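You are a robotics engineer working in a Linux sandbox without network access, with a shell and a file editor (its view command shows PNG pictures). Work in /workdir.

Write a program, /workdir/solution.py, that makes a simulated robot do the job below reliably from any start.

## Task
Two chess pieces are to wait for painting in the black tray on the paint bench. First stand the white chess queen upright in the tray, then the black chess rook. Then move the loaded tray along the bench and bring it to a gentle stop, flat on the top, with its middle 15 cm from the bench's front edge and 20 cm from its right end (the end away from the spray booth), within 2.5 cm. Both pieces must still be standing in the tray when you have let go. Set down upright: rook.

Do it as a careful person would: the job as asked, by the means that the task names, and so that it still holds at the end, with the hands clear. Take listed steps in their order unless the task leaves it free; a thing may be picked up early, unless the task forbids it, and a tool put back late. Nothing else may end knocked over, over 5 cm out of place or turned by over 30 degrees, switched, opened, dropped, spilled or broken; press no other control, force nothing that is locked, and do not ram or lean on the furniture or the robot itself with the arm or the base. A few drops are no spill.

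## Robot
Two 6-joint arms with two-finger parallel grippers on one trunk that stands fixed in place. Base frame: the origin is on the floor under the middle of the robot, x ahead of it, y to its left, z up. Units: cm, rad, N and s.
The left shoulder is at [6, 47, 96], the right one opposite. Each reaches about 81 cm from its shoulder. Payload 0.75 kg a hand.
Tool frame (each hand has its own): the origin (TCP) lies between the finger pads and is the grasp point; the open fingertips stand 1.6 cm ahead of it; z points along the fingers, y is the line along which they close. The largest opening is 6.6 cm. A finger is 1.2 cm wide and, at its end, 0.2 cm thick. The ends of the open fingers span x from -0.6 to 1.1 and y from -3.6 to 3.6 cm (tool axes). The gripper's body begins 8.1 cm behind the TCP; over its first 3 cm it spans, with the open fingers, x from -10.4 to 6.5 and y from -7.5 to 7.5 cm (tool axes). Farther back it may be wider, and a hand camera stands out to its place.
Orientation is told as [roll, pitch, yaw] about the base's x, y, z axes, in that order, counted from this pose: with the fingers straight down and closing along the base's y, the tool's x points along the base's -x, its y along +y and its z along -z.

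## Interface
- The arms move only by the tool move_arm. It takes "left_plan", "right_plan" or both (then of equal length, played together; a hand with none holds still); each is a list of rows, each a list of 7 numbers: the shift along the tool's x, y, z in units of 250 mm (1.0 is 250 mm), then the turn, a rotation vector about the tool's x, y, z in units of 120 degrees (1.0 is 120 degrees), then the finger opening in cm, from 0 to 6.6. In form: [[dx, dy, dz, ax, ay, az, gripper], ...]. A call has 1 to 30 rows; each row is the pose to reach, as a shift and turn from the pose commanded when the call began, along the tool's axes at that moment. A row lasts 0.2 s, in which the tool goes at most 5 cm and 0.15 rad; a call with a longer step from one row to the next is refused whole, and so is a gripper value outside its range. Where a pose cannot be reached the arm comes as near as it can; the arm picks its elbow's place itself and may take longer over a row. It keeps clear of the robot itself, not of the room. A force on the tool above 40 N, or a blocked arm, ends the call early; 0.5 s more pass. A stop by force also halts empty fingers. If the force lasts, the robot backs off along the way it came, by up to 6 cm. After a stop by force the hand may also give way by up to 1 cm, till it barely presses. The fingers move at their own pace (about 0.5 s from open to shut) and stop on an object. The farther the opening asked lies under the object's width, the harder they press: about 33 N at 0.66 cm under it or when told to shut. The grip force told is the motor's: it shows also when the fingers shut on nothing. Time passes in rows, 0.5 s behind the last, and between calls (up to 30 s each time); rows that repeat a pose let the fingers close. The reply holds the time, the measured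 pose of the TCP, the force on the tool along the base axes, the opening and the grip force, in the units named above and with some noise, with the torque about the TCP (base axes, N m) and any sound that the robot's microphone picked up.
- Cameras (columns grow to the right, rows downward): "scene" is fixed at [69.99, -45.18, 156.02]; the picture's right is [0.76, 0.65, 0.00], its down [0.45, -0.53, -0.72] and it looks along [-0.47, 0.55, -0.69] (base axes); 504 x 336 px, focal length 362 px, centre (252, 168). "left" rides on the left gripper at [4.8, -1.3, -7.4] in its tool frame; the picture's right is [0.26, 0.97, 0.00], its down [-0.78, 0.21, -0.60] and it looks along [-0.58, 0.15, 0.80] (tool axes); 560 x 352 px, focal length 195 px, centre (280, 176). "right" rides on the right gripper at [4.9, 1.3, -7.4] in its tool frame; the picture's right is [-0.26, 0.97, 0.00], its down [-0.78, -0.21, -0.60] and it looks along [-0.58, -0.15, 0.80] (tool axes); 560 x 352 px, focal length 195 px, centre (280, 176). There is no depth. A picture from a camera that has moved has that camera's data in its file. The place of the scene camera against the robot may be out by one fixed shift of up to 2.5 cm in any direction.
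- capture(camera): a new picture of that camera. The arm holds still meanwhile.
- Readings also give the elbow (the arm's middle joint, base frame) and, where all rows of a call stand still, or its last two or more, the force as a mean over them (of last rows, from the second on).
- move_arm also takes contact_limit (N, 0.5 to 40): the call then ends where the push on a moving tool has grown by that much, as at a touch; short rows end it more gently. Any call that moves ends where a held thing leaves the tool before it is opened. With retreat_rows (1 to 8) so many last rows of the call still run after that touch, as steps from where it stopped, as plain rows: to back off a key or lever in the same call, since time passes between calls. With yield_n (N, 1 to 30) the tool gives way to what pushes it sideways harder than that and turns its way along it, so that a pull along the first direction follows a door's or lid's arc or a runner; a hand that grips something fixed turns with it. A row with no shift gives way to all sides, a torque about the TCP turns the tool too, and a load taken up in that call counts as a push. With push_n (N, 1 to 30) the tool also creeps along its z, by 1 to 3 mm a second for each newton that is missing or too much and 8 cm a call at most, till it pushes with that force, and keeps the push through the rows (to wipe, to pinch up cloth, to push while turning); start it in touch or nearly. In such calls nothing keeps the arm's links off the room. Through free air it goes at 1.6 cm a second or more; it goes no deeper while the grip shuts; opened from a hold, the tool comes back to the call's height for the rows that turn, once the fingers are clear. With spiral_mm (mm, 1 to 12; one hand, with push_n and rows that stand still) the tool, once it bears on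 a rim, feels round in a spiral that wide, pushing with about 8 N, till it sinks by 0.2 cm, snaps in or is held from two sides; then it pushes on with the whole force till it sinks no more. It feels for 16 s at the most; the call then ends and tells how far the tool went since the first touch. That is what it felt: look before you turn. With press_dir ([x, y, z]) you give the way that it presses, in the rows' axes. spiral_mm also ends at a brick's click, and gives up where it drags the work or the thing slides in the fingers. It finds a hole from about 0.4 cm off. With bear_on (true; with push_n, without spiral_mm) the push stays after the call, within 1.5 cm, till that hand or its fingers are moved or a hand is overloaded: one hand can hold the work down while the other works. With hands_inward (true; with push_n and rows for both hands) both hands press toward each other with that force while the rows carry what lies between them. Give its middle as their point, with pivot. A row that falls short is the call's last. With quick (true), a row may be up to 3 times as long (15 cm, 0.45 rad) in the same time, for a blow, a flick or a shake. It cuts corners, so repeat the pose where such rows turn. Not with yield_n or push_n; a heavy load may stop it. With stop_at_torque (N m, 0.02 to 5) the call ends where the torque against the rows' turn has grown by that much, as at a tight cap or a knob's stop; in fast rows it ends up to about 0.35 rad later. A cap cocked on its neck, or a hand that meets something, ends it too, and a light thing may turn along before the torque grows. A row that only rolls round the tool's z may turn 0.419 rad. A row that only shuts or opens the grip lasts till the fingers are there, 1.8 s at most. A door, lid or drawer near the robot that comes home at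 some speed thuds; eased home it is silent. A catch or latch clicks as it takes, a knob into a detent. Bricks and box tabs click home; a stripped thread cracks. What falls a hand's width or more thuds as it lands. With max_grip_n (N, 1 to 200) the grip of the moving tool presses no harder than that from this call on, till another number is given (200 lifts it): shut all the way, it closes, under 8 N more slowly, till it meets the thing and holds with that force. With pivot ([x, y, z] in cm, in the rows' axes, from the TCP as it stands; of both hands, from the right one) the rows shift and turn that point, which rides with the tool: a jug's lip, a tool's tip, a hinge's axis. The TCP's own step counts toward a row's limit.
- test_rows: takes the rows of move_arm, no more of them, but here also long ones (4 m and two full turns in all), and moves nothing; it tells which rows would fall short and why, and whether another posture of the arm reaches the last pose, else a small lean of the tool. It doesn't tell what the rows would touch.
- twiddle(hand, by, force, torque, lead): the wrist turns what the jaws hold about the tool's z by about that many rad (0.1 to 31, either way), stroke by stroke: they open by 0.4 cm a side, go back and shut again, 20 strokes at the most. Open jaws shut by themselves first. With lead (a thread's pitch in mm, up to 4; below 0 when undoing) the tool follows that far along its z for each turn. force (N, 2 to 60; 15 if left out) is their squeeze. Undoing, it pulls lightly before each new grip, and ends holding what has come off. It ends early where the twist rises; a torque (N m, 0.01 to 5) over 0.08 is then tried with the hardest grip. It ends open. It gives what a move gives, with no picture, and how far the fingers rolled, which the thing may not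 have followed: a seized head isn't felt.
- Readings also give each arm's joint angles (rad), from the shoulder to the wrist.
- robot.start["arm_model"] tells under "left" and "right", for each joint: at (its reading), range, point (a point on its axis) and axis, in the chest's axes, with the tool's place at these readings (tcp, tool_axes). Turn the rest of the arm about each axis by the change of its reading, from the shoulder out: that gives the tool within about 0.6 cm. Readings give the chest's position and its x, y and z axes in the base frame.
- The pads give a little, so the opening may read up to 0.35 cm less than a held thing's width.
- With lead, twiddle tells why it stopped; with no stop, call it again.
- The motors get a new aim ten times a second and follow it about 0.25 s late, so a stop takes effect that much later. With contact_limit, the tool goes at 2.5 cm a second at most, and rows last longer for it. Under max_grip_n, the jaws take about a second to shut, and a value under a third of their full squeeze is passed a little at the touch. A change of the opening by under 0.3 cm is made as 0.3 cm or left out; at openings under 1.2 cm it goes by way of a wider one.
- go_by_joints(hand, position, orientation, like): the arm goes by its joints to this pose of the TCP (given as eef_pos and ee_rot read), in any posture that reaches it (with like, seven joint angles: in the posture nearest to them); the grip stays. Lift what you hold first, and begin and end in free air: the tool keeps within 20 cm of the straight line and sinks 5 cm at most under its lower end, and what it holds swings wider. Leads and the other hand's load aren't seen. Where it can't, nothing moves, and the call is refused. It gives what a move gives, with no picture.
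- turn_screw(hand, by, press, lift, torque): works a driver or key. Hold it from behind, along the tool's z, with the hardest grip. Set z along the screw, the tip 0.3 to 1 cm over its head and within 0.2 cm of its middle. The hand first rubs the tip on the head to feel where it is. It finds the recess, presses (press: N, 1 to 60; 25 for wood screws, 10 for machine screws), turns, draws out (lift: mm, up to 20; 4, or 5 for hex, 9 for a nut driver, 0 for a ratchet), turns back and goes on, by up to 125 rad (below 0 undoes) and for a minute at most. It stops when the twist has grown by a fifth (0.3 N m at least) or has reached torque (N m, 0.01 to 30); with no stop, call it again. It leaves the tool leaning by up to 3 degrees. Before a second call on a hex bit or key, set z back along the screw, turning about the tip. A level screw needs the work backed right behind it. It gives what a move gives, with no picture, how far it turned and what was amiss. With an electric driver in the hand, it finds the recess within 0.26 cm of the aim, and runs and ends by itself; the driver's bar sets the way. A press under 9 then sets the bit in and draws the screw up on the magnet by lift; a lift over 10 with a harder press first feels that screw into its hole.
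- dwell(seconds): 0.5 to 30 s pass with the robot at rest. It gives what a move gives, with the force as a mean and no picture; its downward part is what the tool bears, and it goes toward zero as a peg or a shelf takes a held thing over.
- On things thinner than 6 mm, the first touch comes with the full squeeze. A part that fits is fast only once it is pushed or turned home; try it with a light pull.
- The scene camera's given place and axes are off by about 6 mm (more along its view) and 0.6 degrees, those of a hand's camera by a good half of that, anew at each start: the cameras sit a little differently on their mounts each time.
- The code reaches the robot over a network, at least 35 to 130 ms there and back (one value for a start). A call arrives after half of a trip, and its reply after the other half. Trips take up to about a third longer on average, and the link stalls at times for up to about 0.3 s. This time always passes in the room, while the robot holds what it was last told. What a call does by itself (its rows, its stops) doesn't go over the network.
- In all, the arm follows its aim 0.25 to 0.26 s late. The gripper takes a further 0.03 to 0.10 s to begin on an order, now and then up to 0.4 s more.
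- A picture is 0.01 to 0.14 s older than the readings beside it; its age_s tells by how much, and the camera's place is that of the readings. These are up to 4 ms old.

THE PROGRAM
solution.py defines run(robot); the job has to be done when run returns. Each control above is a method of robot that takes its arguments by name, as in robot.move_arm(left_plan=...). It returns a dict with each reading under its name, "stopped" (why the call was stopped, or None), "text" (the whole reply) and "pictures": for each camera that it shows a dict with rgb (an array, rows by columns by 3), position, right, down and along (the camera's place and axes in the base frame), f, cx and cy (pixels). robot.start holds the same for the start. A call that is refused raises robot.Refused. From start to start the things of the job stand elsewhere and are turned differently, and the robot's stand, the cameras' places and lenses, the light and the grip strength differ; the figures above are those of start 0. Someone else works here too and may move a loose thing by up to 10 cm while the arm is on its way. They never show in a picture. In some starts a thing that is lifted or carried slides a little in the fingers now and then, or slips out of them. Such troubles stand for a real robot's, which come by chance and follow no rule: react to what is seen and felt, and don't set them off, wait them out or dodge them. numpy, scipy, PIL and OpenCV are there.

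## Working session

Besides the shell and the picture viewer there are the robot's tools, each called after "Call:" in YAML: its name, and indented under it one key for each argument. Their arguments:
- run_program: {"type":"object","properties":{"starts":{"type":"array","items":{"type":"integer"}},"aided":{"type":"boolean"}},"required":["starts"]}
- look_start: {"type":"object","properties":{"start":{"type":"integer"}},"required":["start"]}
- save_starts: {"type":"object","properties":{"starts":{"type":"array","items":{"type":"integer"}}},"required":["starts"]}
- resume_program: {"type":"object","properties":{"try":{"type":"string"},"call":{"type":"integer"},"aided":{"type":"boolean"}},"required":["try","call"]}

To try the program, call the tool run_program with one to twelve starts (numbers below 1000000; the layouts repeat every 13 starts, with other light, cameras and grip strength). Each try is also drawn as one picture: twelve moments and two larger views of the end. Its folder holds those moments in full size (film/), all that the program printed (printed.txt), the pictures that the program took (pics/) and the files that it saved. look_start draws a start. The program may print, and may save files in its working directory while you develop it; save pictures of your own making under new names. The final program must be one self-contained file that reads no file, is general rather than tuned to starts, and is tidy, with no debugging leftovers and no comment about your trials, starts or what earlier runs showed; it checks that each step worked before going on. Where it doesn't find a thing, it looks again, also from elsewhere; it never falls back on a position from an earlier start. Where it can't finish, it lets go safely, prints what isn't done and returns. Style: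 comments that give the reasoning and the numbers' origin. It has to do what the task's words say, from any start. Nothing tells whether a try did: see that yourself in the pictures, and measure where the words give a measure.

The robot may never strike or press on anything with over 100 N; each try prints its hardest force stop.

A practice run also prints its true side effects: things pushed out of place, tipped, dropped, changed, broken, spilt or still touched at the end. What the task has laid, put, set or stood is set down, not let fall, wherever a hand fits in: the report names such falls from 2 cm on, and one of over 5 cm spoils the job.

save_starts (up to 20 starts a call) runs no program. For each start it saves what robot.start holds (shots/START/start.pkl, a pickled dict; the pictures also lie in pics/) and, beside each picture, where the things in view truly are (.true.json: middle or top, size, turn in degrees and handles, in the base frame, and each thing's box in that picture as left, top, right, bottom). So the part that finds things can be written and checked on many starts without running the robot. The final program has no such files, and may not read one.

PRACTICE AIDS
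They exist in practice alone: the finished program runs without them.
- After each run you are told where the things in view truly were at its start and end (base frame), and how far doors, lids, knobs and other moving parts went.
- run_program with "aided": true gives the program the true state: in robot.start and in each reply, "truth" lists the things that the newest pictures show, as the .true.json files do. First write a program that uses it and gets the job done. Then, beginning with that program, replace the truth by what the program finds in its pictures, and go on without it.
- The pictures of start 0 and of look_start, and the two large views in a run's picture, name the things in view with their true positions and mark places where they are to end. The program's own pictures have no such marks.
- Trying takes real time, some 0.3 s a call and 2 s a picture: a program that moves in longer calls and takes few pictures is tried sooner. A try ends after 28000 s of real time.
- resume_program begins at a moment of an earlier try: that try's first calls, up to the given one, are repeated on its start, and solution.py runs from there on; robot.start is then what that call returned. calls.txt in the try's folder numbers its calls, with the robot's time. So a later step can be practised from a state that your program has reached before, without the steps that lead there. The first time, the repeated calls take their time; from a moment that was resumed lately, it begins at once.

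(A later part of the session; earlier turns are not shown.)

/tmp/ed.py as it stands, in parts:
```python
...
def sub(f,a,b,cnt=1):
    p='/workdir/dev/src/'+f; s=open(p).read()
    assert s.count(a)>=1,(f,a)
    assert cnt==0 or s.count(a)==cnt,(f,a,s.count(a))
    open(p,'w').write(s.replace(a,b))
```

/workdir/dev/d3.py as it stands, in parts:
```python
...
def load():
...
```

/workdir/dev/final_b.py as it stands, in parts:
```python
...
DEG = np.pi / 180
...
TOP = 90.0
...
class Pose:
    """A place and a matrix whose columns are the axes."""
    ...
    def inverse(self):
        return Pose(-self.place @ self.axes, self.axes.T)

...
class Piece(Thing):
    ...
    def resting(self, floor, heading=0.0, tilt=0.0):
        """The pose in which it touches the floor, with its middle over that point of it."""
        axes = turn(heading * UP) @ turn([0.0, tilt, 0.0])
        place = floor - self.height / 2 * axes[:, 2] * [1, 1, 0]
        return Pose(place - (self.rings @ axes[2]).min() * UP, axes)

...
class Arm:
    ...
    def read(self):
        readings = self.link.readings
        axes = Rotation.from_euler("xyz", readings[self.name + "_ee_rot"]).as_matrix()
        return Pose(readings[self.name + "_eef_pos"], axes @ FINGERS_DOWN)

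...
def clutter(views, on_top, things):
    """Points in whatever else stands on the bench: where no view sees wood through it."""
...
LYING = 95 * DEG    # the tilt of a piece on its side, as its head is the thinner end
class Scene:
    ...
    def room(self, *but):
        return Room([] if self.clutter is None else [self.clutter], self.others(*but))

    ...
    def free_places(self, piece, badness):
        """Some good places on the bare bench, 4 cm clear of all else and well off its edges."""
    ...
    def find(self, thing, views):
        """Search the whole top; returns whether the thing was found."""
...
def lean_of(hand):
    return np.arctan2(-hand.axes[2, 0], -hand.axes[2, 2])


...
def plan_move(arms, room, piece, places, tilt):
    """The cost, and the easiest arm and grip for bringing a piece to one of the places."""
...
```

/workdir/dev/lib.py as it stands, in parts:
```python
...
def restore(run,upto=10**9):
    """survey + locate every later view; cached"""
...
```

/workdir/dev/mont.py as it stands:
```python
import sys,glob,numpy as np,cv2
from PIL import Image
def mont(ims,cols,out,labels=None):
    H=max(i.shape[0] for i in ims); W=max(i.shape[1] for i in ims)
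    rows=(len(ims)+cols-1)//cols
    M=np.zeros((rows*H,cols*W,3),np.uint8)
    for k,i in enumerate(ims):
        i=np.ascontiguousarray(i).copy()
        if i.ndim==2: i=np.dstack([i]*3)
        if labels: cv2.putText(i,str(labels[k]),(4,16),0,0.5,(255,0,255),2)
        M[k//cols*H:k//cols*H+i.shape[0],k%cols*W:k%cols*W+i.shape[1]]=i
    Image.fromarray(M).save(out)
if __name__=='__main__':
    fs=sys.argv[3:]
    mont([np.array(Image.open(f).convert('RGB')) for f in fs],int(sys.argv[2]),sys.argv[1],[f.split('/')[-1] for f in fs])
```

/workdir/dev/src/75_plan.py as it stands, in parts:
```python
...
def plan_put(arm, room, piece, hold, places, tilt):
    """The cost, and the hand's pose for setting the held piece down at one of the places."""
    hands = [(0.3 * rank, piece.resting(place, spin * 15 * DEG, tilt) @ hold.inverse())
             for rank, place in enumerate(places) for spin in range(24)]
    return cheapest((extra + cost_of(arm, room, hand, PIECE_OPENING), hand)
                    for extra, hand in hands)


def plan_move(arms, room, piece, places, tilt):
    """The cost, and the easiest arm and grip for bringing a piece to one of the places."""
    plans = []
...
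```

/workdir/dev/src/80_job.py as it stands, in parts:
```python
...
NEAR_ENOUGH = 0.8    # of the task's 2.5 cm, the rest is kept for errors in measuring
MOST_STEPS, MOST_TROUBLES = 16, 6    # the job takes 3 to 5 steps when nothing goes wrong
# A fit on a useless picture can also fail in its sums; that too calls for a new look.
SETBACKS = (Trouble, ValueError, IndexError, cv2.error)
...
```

```bash
cd /workdir/dev; cp final_b.py ../solution.py; cat > f3.py <<'E'
import pickle,sys,numpy as np
from scipy.spatial.transform import Rotation as R
run=sys.argv[1]; lo,hi=int(sys.argv[2]),int(sys.argv[3]); nm='printed '+(sys.argv[4] if len(sys.argv)>4 else 'rook')
L=pickle.load(open(f'/workdir/runs/{run}/log.pkl','rb'))
N={}
for l in open(f'/workdir/runs/{run}/notes.txt'):
    i=int(l[1:l.index(']')]); t=l[l.index(']')+2:].strip()
    if t.split()[0] in('plan','put','trouble','find'): N.setdefault(i,[]).append(t[:75])
held=0
for i in range(lo,min(hi,len(L))):
    n,k,r=L[i]
    if n!='capture':
        a='left' if 'left_plan' in k else 'right'; shut=k[a+'_plan'][-1][6]==0
        t={t['name']:t for t in r.get('truth',[])}.get(nm)
        if shut or held:
            z=R.from_euler('xyz',r[a+'_ee_rot']).apply([0,0,-1])
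            print(i,a[0],len(k[a+'_plan']),'push' if 'push_n' in k else '',[round(x,1) for x in r[a+'_eef_pos']],'ln%.0f'%np.degrees(np.arccos(-z[2])),'w',r[a+'_width'],'g',r[a+'_gripper_force'],t and (t['centre'],t.get('tilt')),'STOP' if r['stopped'] else '')
        held=shut
    for t in N.get(i,[]): print('   ',t)
E
grep -h trouble ../runs/027_start307/notes.txt | cut -c1-110; python f3.py 027_start307 45 215
```

```text
    plan rook left lean 25 head -60 strain 0.04 tilt 0.0
53 l 3  [36.1, 1.2, 94.7] ln27 w 1.66 g 17.3 ([36.0, 1.9, 92.3], 0) 
    put lean 25 head -45 strain 0.16 at [55.28 16.33 90.4 ]
54 l 6  [35.9, 1.3, 99.2] ln27 w 1.66 g 17.5 ([35.8, 2.0, 96.8], 0) 
55 l 19  [55.3, 16.4, 99.1] ln26 w 1.66 g 17.6 ([54.9, 16.8, 96.7], 2) 
57 l 5  [55.7, 16.1, 96.5] ln27 w 1.66 g 17.3 ([55.4, 16.6, 94.2], 1) 
58 l 9 push [55.8, 16.0, 95.0] ln27 w 1.66 g 17.7 ([55.5, 16.5, 92.7], 0) 
59 l 9 push [55.8, 16.0, 95.0] ln27 w 1.66 g 17.4 ([55.5, 16.5, 92.7], 0) 
60 l 3  [55.8, 16.0, 95.1] ln27 w 4.64 g 0.0 ([55.5, 16.5, 92.7], 0) 
75 l 3  [54.6, 21.4, 93.5] ln36 w 0.61 g 17.5 ([55.5, 16.5, 92.8], 0) 
76 l 18  [49.0, 2.7, 93.2] ln36 w 0.63 g 17.9 ([50.0, -2.0, 92.7], 0) 
77 l 9 push [49.2, 2.5, 93.1] ln37 w 0.61 g 17.2 ([50.1, -2.3, 92.7], 0) 
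78 l 3  [49.2, 2.5, 93.2] ln37 w 2.6 g 0.1 ([50.1, -2.3, 92.7], 0) 
```

```bash
cd /workdir/dev; cat > f4.py <<'E'
import sys,glob,numpy as np
from PIL import Image
from mont import mont
run=sys.argv[1]; want=[int(x) for x in sys.argv[2:]]
F={int(f.split('/')[-1].split('_')[0]):f for f in sorted(glob.glob(f'/workdir/runs/{run}/pics/*.png'))}
mont([np.array(Image.open(F[i]).convert('RGB'))[10:250,160:400] for i in want if i in F],6,'/workdir/dev/m1.png',[F[i].split('/')[-1][:5] for i in want if i in F])
E
ls ../runs/026_start307/pics/*.png | sed 's#.*/##; s/_.*//' | sed -n '20,90p' | tr '\n' ' '; python f4.py 026_start307 56 58 65 96 98 102 103 104 105 106 107 108 109 110 111 112 128 130 136 145 159 162 168 176 191 194 198 205 217 221 226 233 245 247 276 278 283 289
```

```text
065 074 076 079 081 085 087 089 092 096 098 104 113 119 121 124 128 130 136 145 151 154 156 159 162 168 176 181 184 186 191 194 198 205 209 211 213 217 221 226 233 237 239 241 245 247 252 255 257 260 262 265 267 269 271 276 278 283 289 294 296 298 302 304 308 314 318 321 323 326 328 
```

View /workdir/dev/m1.png

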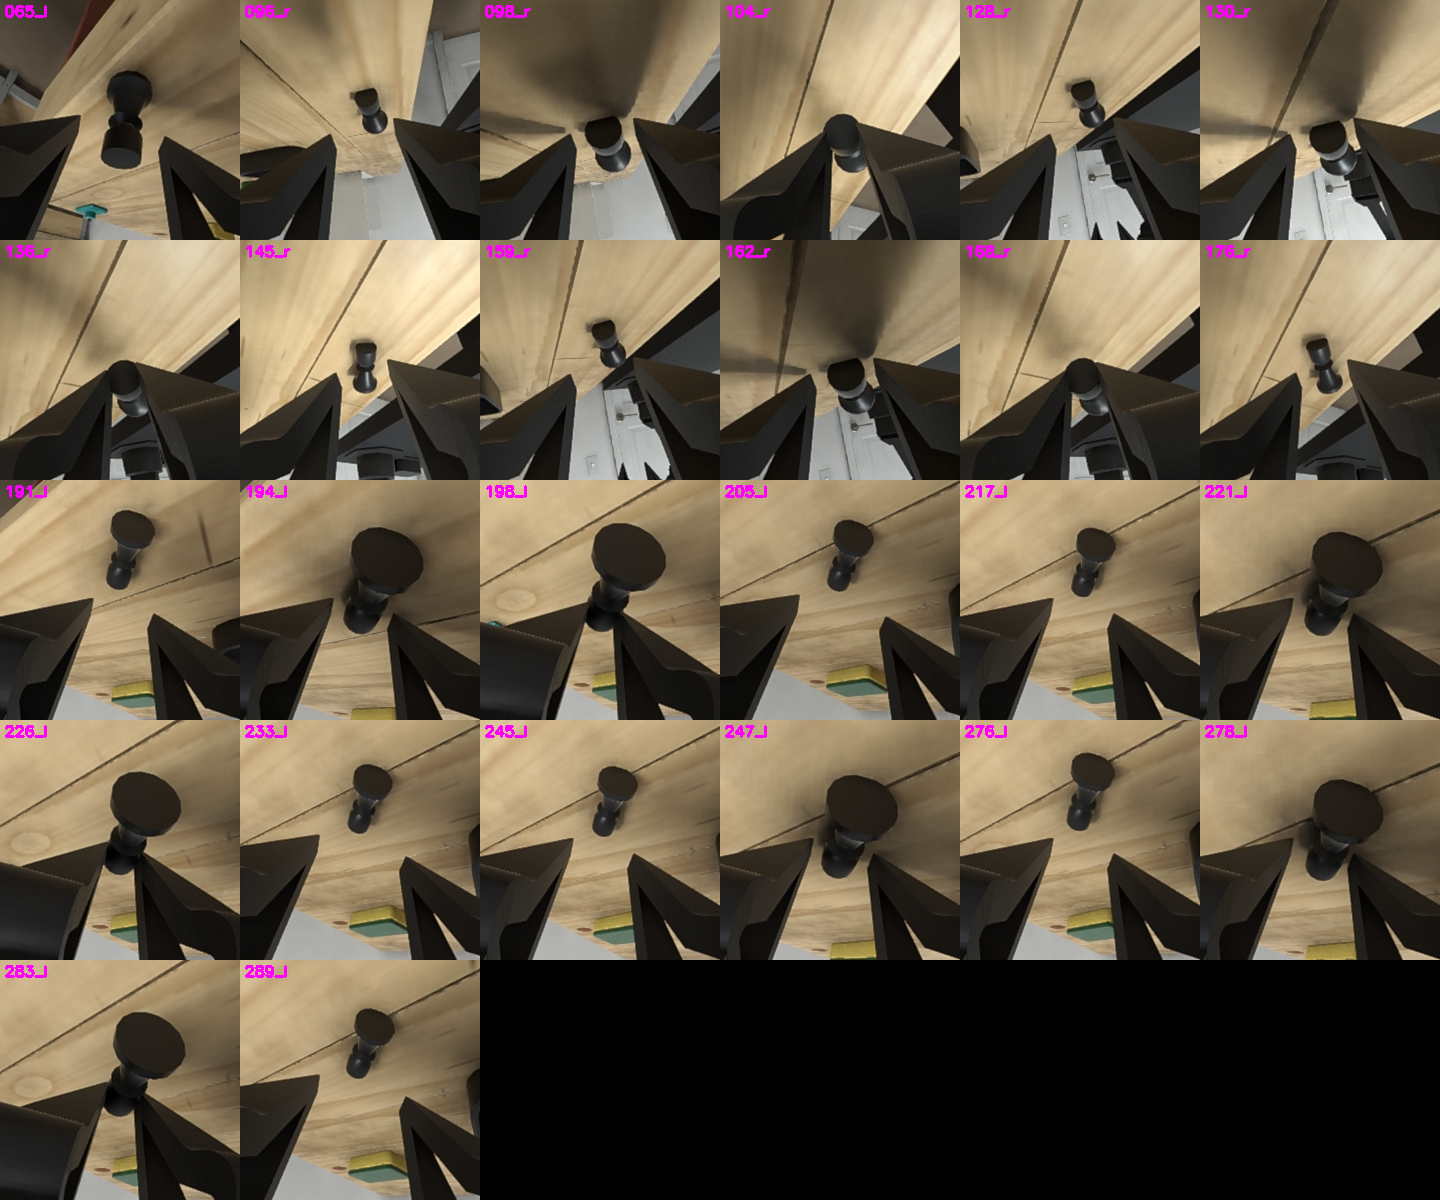

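```bash
cd /workdir/dev; cat > f5.py <<'E'
exec(open('lib.py').read())
note=lambda t:None
L,sc,V,S=restore('027_start307',25); arms=[S[0].arm,S[4].arm]
print(arms[0].limits.T, arms[0].hand_length, arms[0].upper_arm, arms[0].forearm, arms[0].shoulder)
for th in sc.things: sc.find(th,S)
sc.clutter=clutter(S,sc.map.on_top,sc.things)
sc.queen.pose=Pose([55.4,11.4,90.4])
print('corner',sc.corner.place)
r=sc.rook; room=sc.room(r)
spare=sc.free_places(r,lambda p:max(np.linalg.norm(p-a.shoulder) for a in arms)); print(np.array(spare)[:,:2].tolist())
for x,y in ((38,2),(43,0),(38,-12),(50,-5),(40,20)):
    t=time.time(); s=''
    for h in range(0,360,30):
        r.pose=r.resting(np.array([x,y,TOP]),h*DEG,LYING)
        c,plan=plan_move(arms,room,r,spare,0.)
        s+=f'{h}:'+(f'{c:.1f}{plan[0].name[0]}{lean_of(plan[1])/DEG:.0f} ' if plan else '-- ')
    print(x,y,s,f'{(time.time()-t)/12:.1f}s')
E
python f5.py
```

```text
[[-3.05 -1.82  0.03 -3.05 -1.83 -3.05]
 [ 3.05  1.22  3.11  3.05  2.2   3.05]] 19.971775083852727 30.5818393822216 29.998054936945497 [ 5.98 46.99 95.99]
corner [ 34.5  -25.59  90.  ]
[[44.0, 0.0], [50.0, 0.0], [44.0, 6.0], [44.0, -6.0], [56.0, 0.0]]
38 2 0:infl25 30:infl-33 60:infl-15 90:7.4l47 120:7.0l47 150:7.2l47 180:7.7l47 210:7.2r47 240:7.0r47 270:7.3r47 300:7.8r47 330:infl25  0.1s
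43 0 0:infl25 30:infr25 60:infr25 90:9.2l47 120:7.0l47 150:7.1l47 180:7.6r47 210:7.1r47 240:7.0r47 270:7.4r47 300:7.9r47 330:infl25  0.1s
38 -12 0:infr-15 30:infr5 60:infr5 90:7.2l47 120:7.0l47 150:7.2l47 180:7.6r47 210:7.1r47 240:7.1r47 270:7.5r47 300:9.4r47 330:infl47  0.1s
50 -5 0:infr25 30:infr25 60:infr25 90:infr47 120:-- 150:7.1l47 180:7.5r47 210:7.1r47 240:8.9r47 270:9.2r47 300:infl47 330:infl47  0.0s
40 20 0:infl-15 30:infl-33 60:8.4l47 90:7.8l47 120:7.2l47 150:7.1l47 180:7.5l47 210:7.9l-33 240:7.4l-33 270:8.2l-33 300:infl-15 330:infl-15  0.1s
```

```bash
cd /workdir/dev; python - <<'E'
exec(open('/tmp/ed.py').read())
sub('75_plan.py','''    """The cost, and the hand's pose for setting the held piece down at one of the places."""
    hands = [(0.3 * rank, piece.resting(place, spin * 15 * DEG, tilt) @ hold.inverse())
             for rank, place in enumerate(places) for spin in range(24)]
''','''    """The cost, and the hand's pose for setting the held piece down at one of the places.

    A piece that is laid down gets its head toward the robot, as far as the wrist can turn it:
    the arms can stand it up only if it points within some 80 degrees of that.
    """
    hands = [(0.3 * rank + (4 * abs(spin - np.pi) if tilt else 0),
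              piece.resting(place, spin, tilt) @ hold.inverse())
             for rank, place in enumerate(places) for spin in np.arange(24) * 15 * DEG]
''')
sub('80_job.py','''MOST_STEPS, MOST_TROUBLES = 16, 6    # the job takes 3 to 5 steps when nothing goes wrong
''','''# The job takes 3 to 5 steps when nothing goes wrong, and each piece that falls costs 3 more.
MOST_STEPS, MOST_TROUBLES = 50, 15
''')
E
cat > resume.py <<'E'


# ---- dev only: begin in the middle of an earlier try
_logged=run
def run(robot):
    if 'arm_model' in robot.start and 'left' in robot.start.get('pictures',{}) and robot.start.get('t',0)<1: return _logged(robot)
    first=_pickle.load(open('/workdir/runs/027_start307/log.pkl','rb'))[0][2]
    print('start has',[k for k in ('arm_model','pictures','chest position') if k in robot.start])
    now=robot.dwell(seconds=0.5)
    start={**first,**robot.start,**now,'pictures':{n:robot.capture(camera=n)['pictures'][n] for n in('left','right')}}
    class Second:
        Refused=robot.Refused
        def __getattr__(s,n): return getattr(robot,n)
    r=Second(); r.start=start; _logged(r)
E
python mk.py dev resume; sed -n 44,66p ../runs/026_start300/calls.txt | tr '\n' '|'; grep -n -c . ../runs/026_start300/calls.txt; ls ../runs/026_start300/pics/*.png | sed 's#.*/##; s/_\(.\).*/\1/' | sed -n '20,130p' | tr '\n' ' '
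```

```text
1692 lines
44 107.3 s capture|45 112.0 s move_arm|46 112.0 s capture|47 117.0 s move_arm|48 117.1 s capture|49 122.6 s move_arm|50 126.6 s move_arm|51 128.0 s move_arm|52 128.1 s capture|53 129.7 s move_arm|54 133.7 s move_arm|55 135.3 s move_arm|56 135.4 s capture|57 138.6 s move_arm|58 138.6 s capture|59 141.9 s move_arm|60 141.9 s capture|61 146.6 s move_arm|62 146.6 s capture|63 151.1 s move_arm|64 152.8 s move_arm|65 154.2 s move_arm|66 154.2 s capture|303
071l 074l 076l 079l 083r 086r 088r 090r 094r 096r 101r 108r 111r 114r 116r 121l 124l 134l 136l 138l 140l 144r 146r 148r 150r 154r 156r 162r 168r 176r 179r 181r 185r 190l 192l 194l 196l 199r 202r 204r 206r 211l 213l 220l 222l 225l 227l 230r 232r 234r 236r 240r 242r 247r 255r 262r 265r 267r 271r 275l 277l 280l 282l 285r 287r 289r 291r 296l 301l 306l 314l 317l 319l 321l 324l 333l 337r 339r 341r 
```

Call:
resume_program:
  try: "026_start307"
  call: 60
  aided: true

```text
start 307: the program ran to its end; ended at 1659 s after 688 calls; force stops 0; side effects: none; picture: runs/028_start307/film.png
truly, at the start (base frame, cm): printed queen middle [37.2, -3.0, 92.9], turned 117.0 degrees; vat top [55.4, 13.9, 90.4], turned 90.0 degrees; printed rook middle [35.9, 1.8, 92.3], turned 132.0 degrees; resin vat middle [55.4, 13.9, 91.5], turned 90.0 degrees; paint bench front top top [48.5, 12.5, 90.0], turned -90.0 degrees; printed mount middle [48.7, -19.5, 91.0], turned 90.0 degrees; sponge middle [67.0, -10.0, 91.6]; paint bench second drawer middle [55.0, 7.3, 76.8], slid to 0.0 (shut 0.0, open 36.0)
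truly, at the end (base frame, cm): printed queen middle [49.7, -7.6, 93.3], turned 145.0 degrees; vat top [49.9, -4.8, 90.4], turned 90.0 degrees; printed rook middle [50.2, -1.7, 92.7], turned -119.0 degrees; resin vat middle [49.9, -4.8, 91.5], turned 90.0 degrees; paint bench front top top [48.5, 12.5, 90.0], turned -90.0 degrees; printed mount middle [48.7, -19.5, 91.0], turned 90.0 degrees
truly, parts that move: paint bench second drawer slides from 0 (shut) to 360 (open) mm: 0 at the start, 0 to 0 on the way, 0 at the end; spray cleaner trigger turns from 0 (shut) to 20 (open) degrees: -0 at the start, -0 to -0 on the way, -0 at the end
start has ['arm_model', 'pictures', 'chest position']
Setback: the queen is not where it was.
Setback: the hand has missed the rook.
Setback: the left arm was stopped: stopped in row 3 (left hand): the held thing left the tool; the commanded pose is now the measured one.
Setback: the tray is not where it was.
Setback: the jaws shut to 1.1 cm on the rook.
Setback: the left arm was stopped: stopped in row 9 (left hand): the held thing left the tool; the commanded pose is now the measured one.
Setback: the left arm was stopped: stopped in row 6 (left hand): the held thing left the tool; the commanded pose is now the measured one.
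Setback: the left arm was stopped: stopped in row 4 (left hand): the held thing left the tool; the commanded pose is now the measured one.
Setback: the left arm was stopped: stopped in row 18 (left hand): the held thing left the tool; the commanded pose is now the measured one.
Setback: the right arm was stopped: stopped in row 6 (right hand): the held thing left the tool; the commanded pose is now the measured one.
Done.
```

```bash
cd /workdir/dev; cp final_b.py ../solution.py; ls ../runs | tail -3; grep -h trouble ../runs/028_start307/notes.txt | cut -c1-100; python f3.py 028_start307 0 260 | cut -c1-120
```

```text
027_start300
027_start307
028_start307
[47] trouble Trouble('the queen is not where it was')
[179] trouble Trouble('the hand has missed the rook')
[214] trouble Trouble('the left arm was stopped: stopped in row 3 (left hand): the held thing left t
[240] trouble Trouble('the tray is not where it was')
[296] trouble Trouble('the jaws shut to 1.1 cm on the rook')
[330] trouble Trouble('the left arm was stopped: stopped in row 9 (left hand): the held thing left t
[388] trouble Trouble('the left arm was stopped: stopped in row 6 (left hand): the held thing left t
[475] trouble Trouble('the left arm was stopped: stopped in row 4 (left hand): the held thing left t
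[533] trouble Trouble('the left arm was stopped: stopped in row 18 (left hand): the held thing left 
[616] trouble Trouble('the right arm was stopped: stopped in row 6 (right hand): the held thing leftTraceback (most recent call last):
  File "/workdir/dev/f3.py", line 13, in <module>
    a='left' if 'left_plan' in k else 'right'; shut=k[a+'_plan'][-1][6]==0
                                                    ~^^^^^^^^^^^
KeyError: 'right_plan'
```

```bash
cd /workdir/dev; python f3.py 028_start307 1 335 | cut -c1-112 | sed 's/, /,/g'
```

```text
    find tray [55.44 13.74 91.5 ] axis [0. 0. 1.] 0.80 shown 6.62
    find queen [55.24 11.04 93.3 ] axis [0. 0. 1.] 0.85 shown 7.55
    find rook [38.06 -2.39 91.12] axis [ 0.02 -1.   -0.09] 0.72 shown 4.22
    plan rook right lean 47 head -269 strain 0.53 tilt 0.0
30 r 3  [38.3,-4.7,92.2] ln49 w 1.47 g 17.8 ([38.1,-1.9,91.0],97) 
    put lean -48 head -195 strain 1.04 at [44.  0. 90.]
31 r 6  [38.3,-4.7,96.6] ln48 w 1.47 g 18.0 ([38.1,-1.9,95.5],97) 
32 r 20  [40.6,-2.5,98.3] ln8 w 1.47 g 17.7 ([39.7,-0.7,95.7],57) 
33 r 22  [40.5,-2.5,97.5] ln6 w 1.47 g 17.6 ([39.5,-0.9,94.3],54) 
35 r 4  [40.5,-2.6,98.3] ln6 w 1.47 g 18.1 ([39.6,-0.8,95.7],54) 
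36 r 3  [40.4,-2.7,98.5] ln6 w 1.47 g 17.5 ([39.6,-0.9,96.0],54) 
37 r 3  [40.3,-2.7,98.6] ln6 w 1.47 g 18.6 ([39.5,-0.9,96.0],54) 
38 r 3  [40.1,-2.6,98.9] ln6 w 1.47 g 17.8 ([39.2,-0.8,96.3],55) 
39 r 19  [38.1,-4.7,95.4] ln48 w 1.45 g 16.8 ([37.8,-1.8,94.1],96) 
40 r 3  [38.0,-4.9,94.4] ln49 w 1.45 g 16.4 ([37.8,-2.1,93.2],97) 
41 r 9 push [38.0,-5.0,92.6] ln49 w 1.45 g 16.7 ([37.8,-2.1,91.4],98) 
42 r 9 push [38.0,-4.8,92.2] ln50 w 1.45 g 17.4 ([37.8,-2.0,91.0],97) 
43 r 9 push [38.0,-4.8,92.2] ln50 w 1.45 g 16.7 ([37.8,-2.0,91.0],97) 
44 r 3  [38.4,-5.1,92.2] ln50 w 4.58 g 0.0 ([37.7,-2.0,90.9],97) 
    trouble Trouble('the queen is not where it was')
    find rook [37.61 -2.4  91.12] axis [ 0.03 -1.   -0.09] 0.73 shown 4.10
    plan rook right lean 47 head -268 strain 0.54 tilt 0.0
73 r 3  [38.0,-4.7,92.2] ln48 w 1.45 g 16.1 ([37.7,-2.0,91.0],97) 
    put lean -48 head -195 strain 1.04 at [44.  0. 90.]
74 r 6  [37.8,-4.7,96.8] ln48 w 1.45 g 16.1 ([37.5,-1.9,95.6],97) 
75 r 20  [40.4,-2.6,99.1] ln8 w 1.45 g 15.7 ([39.4,-0.9,96.4],56) 
76 r 22  [40.3,-2.7,99.8] ln6 w 1.45 g 16.1 ([39.4,-1.0,97.2],55) 
78 r 22  [40.4,-2.7,98.8] ln4 w 1.45 g 16.0 ([39.6,-1.1,96.1],52) 
79 r 9 push [40.4,-2.8,94.7] ln4 w 1.45 g 16.0 ([39.3,-1.3,92.2],63) 
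80 r 9 push [40.3,-2.8,93.5] ln4 w 0.0 g 23.2 ([36.6,-3.7,91.0],97) STOP
81 r 9 push [40.4,-2.7,91.9] ln4 w 0.0 g 23.0 ([36.6,-3.5,90.9],97) 
82 r 9 push [40.4,-2.7,91.9] ln4 w 0.0 g 24.0 ([36.6,-3.5,90.9],97) 
83 r 3  [40.2,-2.8,91.9] ln4 w 2.6 g 0.0 ([36.1,-6.1,90.9],97) 
    find rook [36.1  -6.51 91.12] axis [ 0.99  0.13 -0.09] 0.61 shown 2.17
    plan rook right lean 25 head 7 strain 0.55 tilt 1.7
101 r 3  [37.6,-6.5,92.0] ln24 w 1.66 g 17.9 ([36.1,-6.1,90.9],97) 
    put lean 25 head -241 strain 0.83 at [45.15 -7.98 91.32]
102 r 6  [37.6,-6.5,96.6] ln23 w 1.66 g 17.7 ([36.1,-6.0,95.6],97) 
103 r 19  [40.6,-5.8,96.7] ln26 w 1.66 g 18.1 ([39.9,-6.4,95.6],95) 
104 r 19  [43.6,-5.1,96.5] ln28 w 1.66 g 17.6 ([44.1,-5.8,95.2],95) 
106 r 5  [43.4,-4.6,94.1] ln26 w 1.66 g 17.5 ([43.9,-5.3,92.7],97) 
107 r 9 push [43.5,-4.5,92.3] ln27 w 1.66 g 17.1 ([43.9,-5.3,90.9],97) 
108 r 9 push [43.4,-4.5,92.3] ln27 w 1.66 g 17.9 ([43.9,-5.3,90.9],97) 
109 r 3  [43.4,-4.5,92.2] ln27 w 4.54 g 0.0 ([43.9,-5.3,90.9],97) 
    find rook [43.88 -5.67 91.12] axis [-0.5   0.86 -0.09] 0.68 shown 3.00
    plan rook left lean 47 head -60 strain 0.08 tilt 0.0
128 l 3  [42.7,-3.0,92.5] ln49 w 1.41 g 18.1 ([43.9,-5.4,91.0],97) 
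    put lean -48 head -165 strain 1.04 at [44.  0. 90.]
129 l 6  [42.6,-2.9,96.8] ln48 w 1.41 g 17.9 ([43.9,-5.2,95.2],97) 
130 l 23  [42.8,-1.7,98.2] ln14 w 1.41 g 17.8 ([42.9,-2.6,95.1],61) 
131 l 30  [42.9,-1.6,96.6] ln12 w 1.41 g 17.7 ([42.9,-2.5,93.7],59) 
133 l 30  [42.7,-1.4,95.7] ln10 w 1.41 g 17.8 ([42.8,-2.1,92.8],57) 
134 l 9 push [42.6,-1.2,94.5] ln9 w 0.02 g 0.1 ([40.5,-2.2,91.0],97) STOP
135 l 9 push [42.6,-1.2,91.9] ln8 w 0.08 g 1.3 ([40.4,-2.2,90.9],97) 
136 l 9 push [42.6,-1.2,91.9] ln8 w 0.06 g 0.5 ([40.4,-2.2,90.9],97) 
137 l 3  [43.2,-1.2,92.0] ln9 w 2.5 g 0.0 ([40.1,-2.2,90.9],97) 
    find rook [39.94 -2.55 91.12] axis [ 0.31  0.95 -0.09] 0.59 shown 3.00
    plan rook left lean 25 head -108 strain 0.64 tilt 1.7
154 l 3  [40.7,-0.3,92.3] ln27 w 1.47 g 17.9 ([40.0,-2.2,90.9],97) 
    put lean 25 head -1 strain 0.61 at [46.29 -0.   91.32]
155 l 6  [40.8,-0.3,97.0] ln26 w 1.47 g 18.0 ([40.1,-2.2,95.6],97) 
156 l 19  [41.3,-0.1,96.9] ln27 w 1.47 g 17.9 ([42.8,-1.8,95.5],97) 
157 l 19  [42.0,0.0,97.3] ln26 w 1.47 g 18.1 ([44.6,0.4,96.1],98) 
159 l 6  [41.7,-0.1,93.8] ln25 w 1.47 g 17.7 ([44.3,0.2,92.7],97) 
160 l 9 push [41.8,-0.3,91.9] ln26 w 1.39 g 17.8 ([44.6,0.0,91.0],97) 
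161 l 9 push [41.8,-0.3,91.9] ln26 w 1.39 g 17.6 ([44.7,0.0,91.0],97) 
162 l 3  [41.8,-0.3,92.0] ln26 w 4.6 g 0.1 ([44.7,0.1,90.9],97) 
    find rook [44.59 -0.19 91.12] axis [-1.    0.04 -0.09] 0.55 shown 3.00
    plan rook left lean 47 head -2 strain 0.66 tilt 0.0
    trouble Trouble('the hand has missed the rook')
    find rook [44.6  -0.28 91.12] axis [-1.    0.01 -0.09] 0.59 shown 6.01
    plan rook left lean 47 head -1 strain 0.68 tilt 0.0
208 l 3  [41.5,-0.3,91.8] ln46 w 1.41 g 18.5 ([44.7,0.0,91.0],97) 
    put lean -48 head -165 strain 1.04 at [44.  0. 90.]
209 l 6  [41.5,-0.2,96.2] ln46 w 1.41 g 17.6 ([44.7,0.2,95.3],97) 
210 l 28  [41.9,-0.1,97.9] ln8 w 1.41 g 17.9 ([42.9,-0.7,95.1],57) 
211 l 20  [41.6,0.2,97.8] ln8 w 1.41 g 17.8 ([42.6,-0.4,95.1],55) 
212 l 19  [41.5,0.3,96.8] ln7 w 1.41 g 18.6 ([42.4,-0.2,94.0],53) 
213 l 19  [41.6,0.3,95.2] ln7 w 1.41 g 18.4 ([42.5,-0.2,92.5],52) 
214 l 19  [41.7,0.5,94.5] ln7 w 0.02 g 0.1 ([42.1,-1.7,90.9],97) STOP
    trouble Trouble('the left arm was stopped: stopped in row 3 (left hand): th
215 l 3  [41.6,0.6,93.1] ln6 w 2.62 g 0.1 ([42.1,-1.7,90.9],97) 
    find rook [41.99 -2.05 91.12] axis [-0.27  0.96 -0.09] 0.70 shown 5.63
    plan rook left lean 47 head -74 strain 0.30 tilt 0.0
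    trouble Trouble('the tray is not where it was')
    find rook [41.96 -2.05 91.12] axis [-0.26  0.96 -0.09] 0.71 shown 5.56
    plan rook left lean 47 head -75 strain 0.31 tilt 0.0
269 l 3  [41.9,1.2,92.4] ln48 w 1.39 g 17.3 ([42.2,-1.7,91.0],97) 
    put lean -48 head -165 strain 1.04 at [44.  0. 90.]
270 l 6  [41.8,1.3,96.7] ln48 w 1.39 g 16.9 ([42.2,-1.5,95.2],97) 
271 l 21  [42.5,1.1,98.1] ln7 w 1.39 g 16.5 ([42.1,0.5,95.2],55) 
272 l 26  [42.3,1.3,96.9] ln5 w 1.39 g 16.9 ([41.9,0.9,94.0],51) 
274 l 24  [42.3,1.3,95.2] ln4 w 1.39 g 16.9 ([41.9,1.0,92.4],51) 
275 l 9 push [42.3,1.3,95.1] ln4 w 0.04 g 0.1 ([41.2,-0.7,90.9],97) STOP
276 l 9 push [42.5,1.3,92.1] ln3 w 0.06 g 1.5 ([41.2,-0.8,91.0],97) 
277 l 9 push [42.5,1.3,92.1] ln4 w 0.06 g 0.5 ([41.2,-0.8,91.0],97) 
278 l 3  [42.5,1.3,92.0] ln4 w 2.56 g 0.2 ([40.6,-0.5,90.9],97) 
    find rook [40.49 -0.78 91.12] axis [ 0.44  0.89 -0.09] 0.63 shown 3.00
    plan rook left lean 25 head -116 strain 0.76 tilt 1.7
296 l 3  [41.7,1.1,92.8] ln27 w 1.07 g 16.5 ([40.5,-1.0,91.0],97) 
    trouble Trouble('the jaws shut to 1.1 cm on the rook')
297 l 9 push [42.2,1.1,93.1] ln27 w 0.0 g 23.3 ([40.9,-1.3,91.0],97) STOP
298 l 3  [42.1,1.2,93.1] ln27 w 2.6 g 0.0 ([41.0,-1.3,90.9],97) 
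    find rook [40.87 -1.66 91.12] axis [ 0.36  0.93 -0.09] 0.69 shown 5.17
    plan rook left lean 47 head -111 strain 0.77 tilt 0.0
325 l 3  [42.2,1.4,92.1] ln48 w 1.3 g 19.4 ([40.9,-1.4,90.9],97) 
    put lean -48 head -165 strain 1.04 at [44. -0. 90.]
326 l 6  [42.2,1.4,96.9] ln47 w 1.3 g 19.5 ([40.9,-1.4,95.7],97) 
327 l 19  [42.7,1.0,97.8] ln14 w 1.3 g 19.3 ([41.4,-0.2,95.1],63) 
328 l 24  [42.8,0.9,96.7] ln8 w 1.3 g 19.6 ([41.7,0.0,93.6],56) 
330 l 21  [42.8,0.4,94.3] ln12 w 0.0 g 2.4 ([41.8,-0.7,90.9],97) STOP
    trouble Trouble('the left arm was stopped: stopped in row 9 (left hand): th
331 l 3  [42.8,0.4,95.0] ln12 w 2.6 g 0.2 ([41.8,-0.7,90.9],97) 
```

```bash
cd /workdir/dev; python - <<'E'
import pickle,numpy as np
L=pickle.load(open('/workdir/runs/028_start307/log.pkl','rb'))
for i in (31,32,33,130,131,210,211):
    n,k,r=L[i]; a='left' if 'left_plan' in k else 'right'
    print(i,a,r['t'],r[a+'_joint angles'],r[a+'_ee_rot'],r['stopped'])
print(L[33][2]['text'][:900])
print([k for k in L[33][2]])
print(L[0][2]['arm_model']['right']['range'])
E
python f3.py 028_start307 335 700 | cut -c1-112 | sed 's/, /,/g' | grep -E "plan|put|trouble|STOP|push" | awk '{ if ($0 ~ /push/ && $0 !~ /STOP/) { if (last!="p") print; last="p" } else { print; last="" } }' | head -60
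```

```text
31 right 219.2 [0.686, 0.349, 0.0, 1.642, 0.953, 0.846, -1.361] [0.166, -0.829, 1.424] None
32 right 223.5 [0.86, 0.965, 0.0, 0.267, 0.147, 1.906, -1.196] [0.045, -0.131, 2.101] None
33 right 224.8 [0.873, 0.995, 0.0, 0.236, 0.113, 1.929, -1.218] [0.052, -0.096, 2.128] None
130 left 436.4 [0.894, 0.965, 0.0, 0.288, 0.093, 1.66, -0.744] [0.093, -0.229, -1.665] None
131 left 437.9 [0.901, 1.016, 0.0, 0.237, 0.065, 1.689, -0.773] [0.096, -0.187, -1.697] None
210 left 620.1 [0.934, 0.988, 0.0, 0.241, -0.044, 1.78, -0.12] [0.058, -0.129, -1.046] None
211 left 621.9 [0.944, 0.976, 0.0, 0.264, -0.073, 1.789, -0.201] [0.092, -0.099, -1.129] None
t: 224.8
left_eef_pos: [21.51, 36.57, 110.03]
left_ee_rot: [0.002, -0.19, -0.616]
left_force: [1.3, -1.1, -0.4]
left_torque: [-0.04, 0.0, -0.02]
left_width: 6.59
left_gripper_force: 0.0
left_joint angles: [0.588, -0.684, 0.0, 2.032, 0.003, 1.604, -0.028]
left_elbow: [-5.9, 55.0, 123.0]
right_eef_pos: [40.52, -2.47, 97.45]
right_ee_rot: [0.052, -0.096, 2.128]
right_force: [-5.5, -6.2, -0.2]
right_torque: [0.26, -0.08, -0.01]
right_width: 1.47
right_gripper_force: 17.6
right_joint angles: [0.873, 0.995, 0.0, 0.236, 0.113, 1.929, -1.218]
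right_elbow: [24.18, -25.21, 107.32]
right hand out of reach, approached as far as the arm can: row 3 (row 3: the arm is stretched; short by 0.8 cm and 0.017 rad)
right joints allow a turn about the tool's z of: [4.189, -1.745]
chest position: [-0.0, -0.01, 95.99]
chest axes: [[1.0, 0.0, 0.0], [0.0, 1.0, 0.0], [0.0, 0.0, 1.0]]
['stopped', 'text', 't', 'left_eef_pos', 'left_ee_rot', 'left_force', 'left_torque', 'left_width', 'left_gripper_force', 'left_joint angles', 'left_elbow', 'right_eef_pos', 'right_ee_rot', 'right_force', 'right_torque', 'right_width', 'right_gripper_force', 'right_joint angles', 'right_elbow', 'right hand out of reach, approached as far as the arm can', "right joints allow a turn about the tool's z of", 'chest position', 'chest axes', 'truth', 'pictures']
[[-3.05433, 3.05433], [-1.81514, 1.22173], [0.0, 0.0], [0.03491, 3.10669], [-3.05433, 3.05433], [-1.8326, 2.19911], [-3.05433, 3.05433]]
    plan rook right lean 25 head 41 strain 0.14 tilt 1.7
    put lean 25 head -239 strain 0.85 at [45.15 -7.98 91.32]
367 r 9 push [43.7,-4.7,92.2] ln27 w 1.72 g 18.1 ([44.1,-5.3,90.9],97) 
    plan rook left lean 47 head -61 strain 0.10 tilt 0.0
    put lean -48 head -165 strain 1.04 at [44.  0. 90.]
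388 l 6  [42.7,-2.8,96.6] ln48 w 0.04 g 0.1 ([43.8,-5.1,90.9],97) STOP
    trouble Trouble('the left arm was stopped: stopped in row 6 (left hand): th
    plan rook left lean 47 head -61 strain 0.10 tilt 0.0
    put lean -48 head -165 strain 1.04 at [44. -0. 90.]
424 l 9 push [42.6,-1.1,94.4] ln8 w 0.0 g 23.4 ([42.6,-3.4,90.9],97) STOP
425 l 9 push [42.6,-1.1,93.0] ln8 w 0.0 g 23.4 ([42.7,-3.5,90.9],97) 
    plan rook left lean 25 head -99 strain 0.88 tilt 1.7
    put lean 25 head -1 strain 0.61 at [46.29 -0.   91.32]
450 l 9 push [41.6,-0.1,92.6] ln25 w 1.47 g 17.5 ([44.3,0.2,91.2],91) 
    plan rook left lean 47 head -3 strain 0.65 tilt 0.0
    put lean -48 head -165 strain 1.04 at [44.  0. 90.]
475 l 20  [41.4,0.3,94.8] ln4 w 0.0 g 0.0 ([42.1,-1.2,91.0],97) STOP
    trouble Trouble('the left arm was stopped: stopped in row 4 (left hand): th
    plan rook left lean 47 head -73 strain 0.28 tilt 0.0
    put lean -48 head -164 strain 1.03 at [44.  0. 90.]
510 l 9 push [42.2,1.4,95.1] ln4 w 0.0 g 22.1 ([41.6,-0.4,90.9],97) STOP
511 l 9 push [42.3,1.3,93.1] ln3 w 0.0 g 22.6 ([41.7,-0.5,90.9],97) 
    plan rook left lean 25 head -112 strain 0.71 tilt 1.7
    put lean 24 head -2 strain 0.60 at [46.29 -0.   91.32]
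533 l 20  [41.9,0.2,97.2] ln26 w 0.0 g 22.9 ([47.4,-4.9,90.9],97) STOP
    trouble Trouble('the left arm was stopped: stopped in row 18 (left hand): t
    plan rook right lean 47 head -240 strain 0.96 tilt 0.0
    put lean -48 head -195 strain 1.04 at [44. -0. 90.]
569 r 9 push [46.8,-5.9,93.0] ln21 w 0.0 g 23.4 ([45.2,-2.6,90.9],97) STOP
570 r 9 push [46.8,-5.9,92.1] ln21 w 0.0 g 23.5 ([45.2,-2.6,90.9],97) 
    plan rook left lean 47 head -50 strain 0.03 tilt 1.7
    put lean 47 head -113 strain 0.78 at [44.59  2.21 91.32]
596 l 9 push [43.8,-1.6,92.3] ln49 w 1.68 g 17.4 ([44.0,-0.7,90.9],97) 
    plan rook right lean 47 head 66 strain 0.22 tilt 0.0
    put lean -48 head -195 strain 1.04 at [44.  0. 90.]
616 r 6  [42.8,-3.4,96.5] ln47 w 0.0 g 23.4 ([44.6,1.6,92.3],0) STOP
    trouble Trouble('the right arm was stopped: stopped in row 6 (right hand): 
    plan rook left lean 35 head -45 strain 0.06 tilt 0.0
    put lean 35 head -60 strain 0.36 at [55.42 16.38 90.4 ]
652 l 9 push [55.7,16.5,95.1] ln37 w 1.64 g 17.6 ([55.4,16.6,92.7],0) 
```

```bash
cd /workdir/dev; awk -F'[][]' '($2>=34 && $2<=34)||($2>=174 && $2<=179)||($2>=239 && $2<=240)||($2>=290 && $2<=296)' ../runs/028_start307/notes.txt | grep -v hypoth | cut -c1-130; python - <<'E'
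import pickle,glob,collections
c=collections.Counter(); ex=[]
for d in sorted(glob.glob('/workdir/runs/02[0-3]*')):
    try: L=pickle.load(open(d+'/log.pkl','rb'))
    except Exception: continue
    for i,(n,k,r) in enumerate(L):
        c['calls']+=1
        for key in r:
            if 'reach' in key or 'short' in key: c[key[5:30]]+=1; ex.append((d[-12:],i,str(r[key])[:90]))
print(c); print(*ex[:8],sep='\n')
E
ls ../runs/028_start307/pics | grep png | sed 's/.png//' | sed -n '18,26p;58,66p;84,92p' | tr '\n' ' '
```

```text
[34] look right agree 15 False d [0.41 2.35 1.88] [-0.36  0.07 -0.58]
[34] glance queen [2.12 1.07] 0.86 shown 0.84
[176] look left agree 97 True d [-0.3  -0.44  0.02] [ 0.13 -0.06  0.13]
[176] glance queen [-0.6   0.26] 0.00 shown 0.01
[176] follow rook [-0.17 -0.04] 0.73 shown 1.00
[179] look left agree 14 True d [-0.01 -0.34 -0.06] [ 0.01  0.05 -0.05]
[179] glance queen [0. 0.] 0.00 shown 0.00
[179] follow rook [1.57 0.2 ] 0.38 shown 0.84
[179] at pick [-1.49  0.19 -0.  ] F [2.6, -4.4, 5.9]
[179] trouble Trouble('the hand has missed the rook')
[240] look left agree 43 True d [-0.89  0.14 -1.61] [-0.14 -0.48 -0.09]
[240] trouble Trouble('the tray is not where it was')
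[292] look left agree 45 True d [ 0.21  0.74 -1.29] [-0.23 -0.12 -0.17]
[292] glance queen [0. 0.] 0.00 shown 0.00
[292] follow rook [0.21 0.15] 0.71 shown 1.00
[295] look left agree 21 True d [ 0.02 -0.15 -0.07] [-0.03 -0.01 -0.04]
[295] glance queen [0. 0.] 0.00 shown 0.00
[295] follow rook [0.12 0.02] 0.59 shown 0.98
[295] at pick [ 0.02 -0.16  0.16] F [-20.7, 18.1, -3.2]
[296] grip 1.07
[296] trouble Trouble('the jaws shut to 1.1 cm on the rook')
Counter({'calls': 5445})

144_left 149_right 151_right 153_right 155_right 159_right 161_right 166_right 175_right 295_right 297_right 299_right 301_right 306_left 308_left 318_left 323_left 325_left 372_left 378_left 385_left 389_left 391_left 393_left 398_left 401_left 406_left 
```

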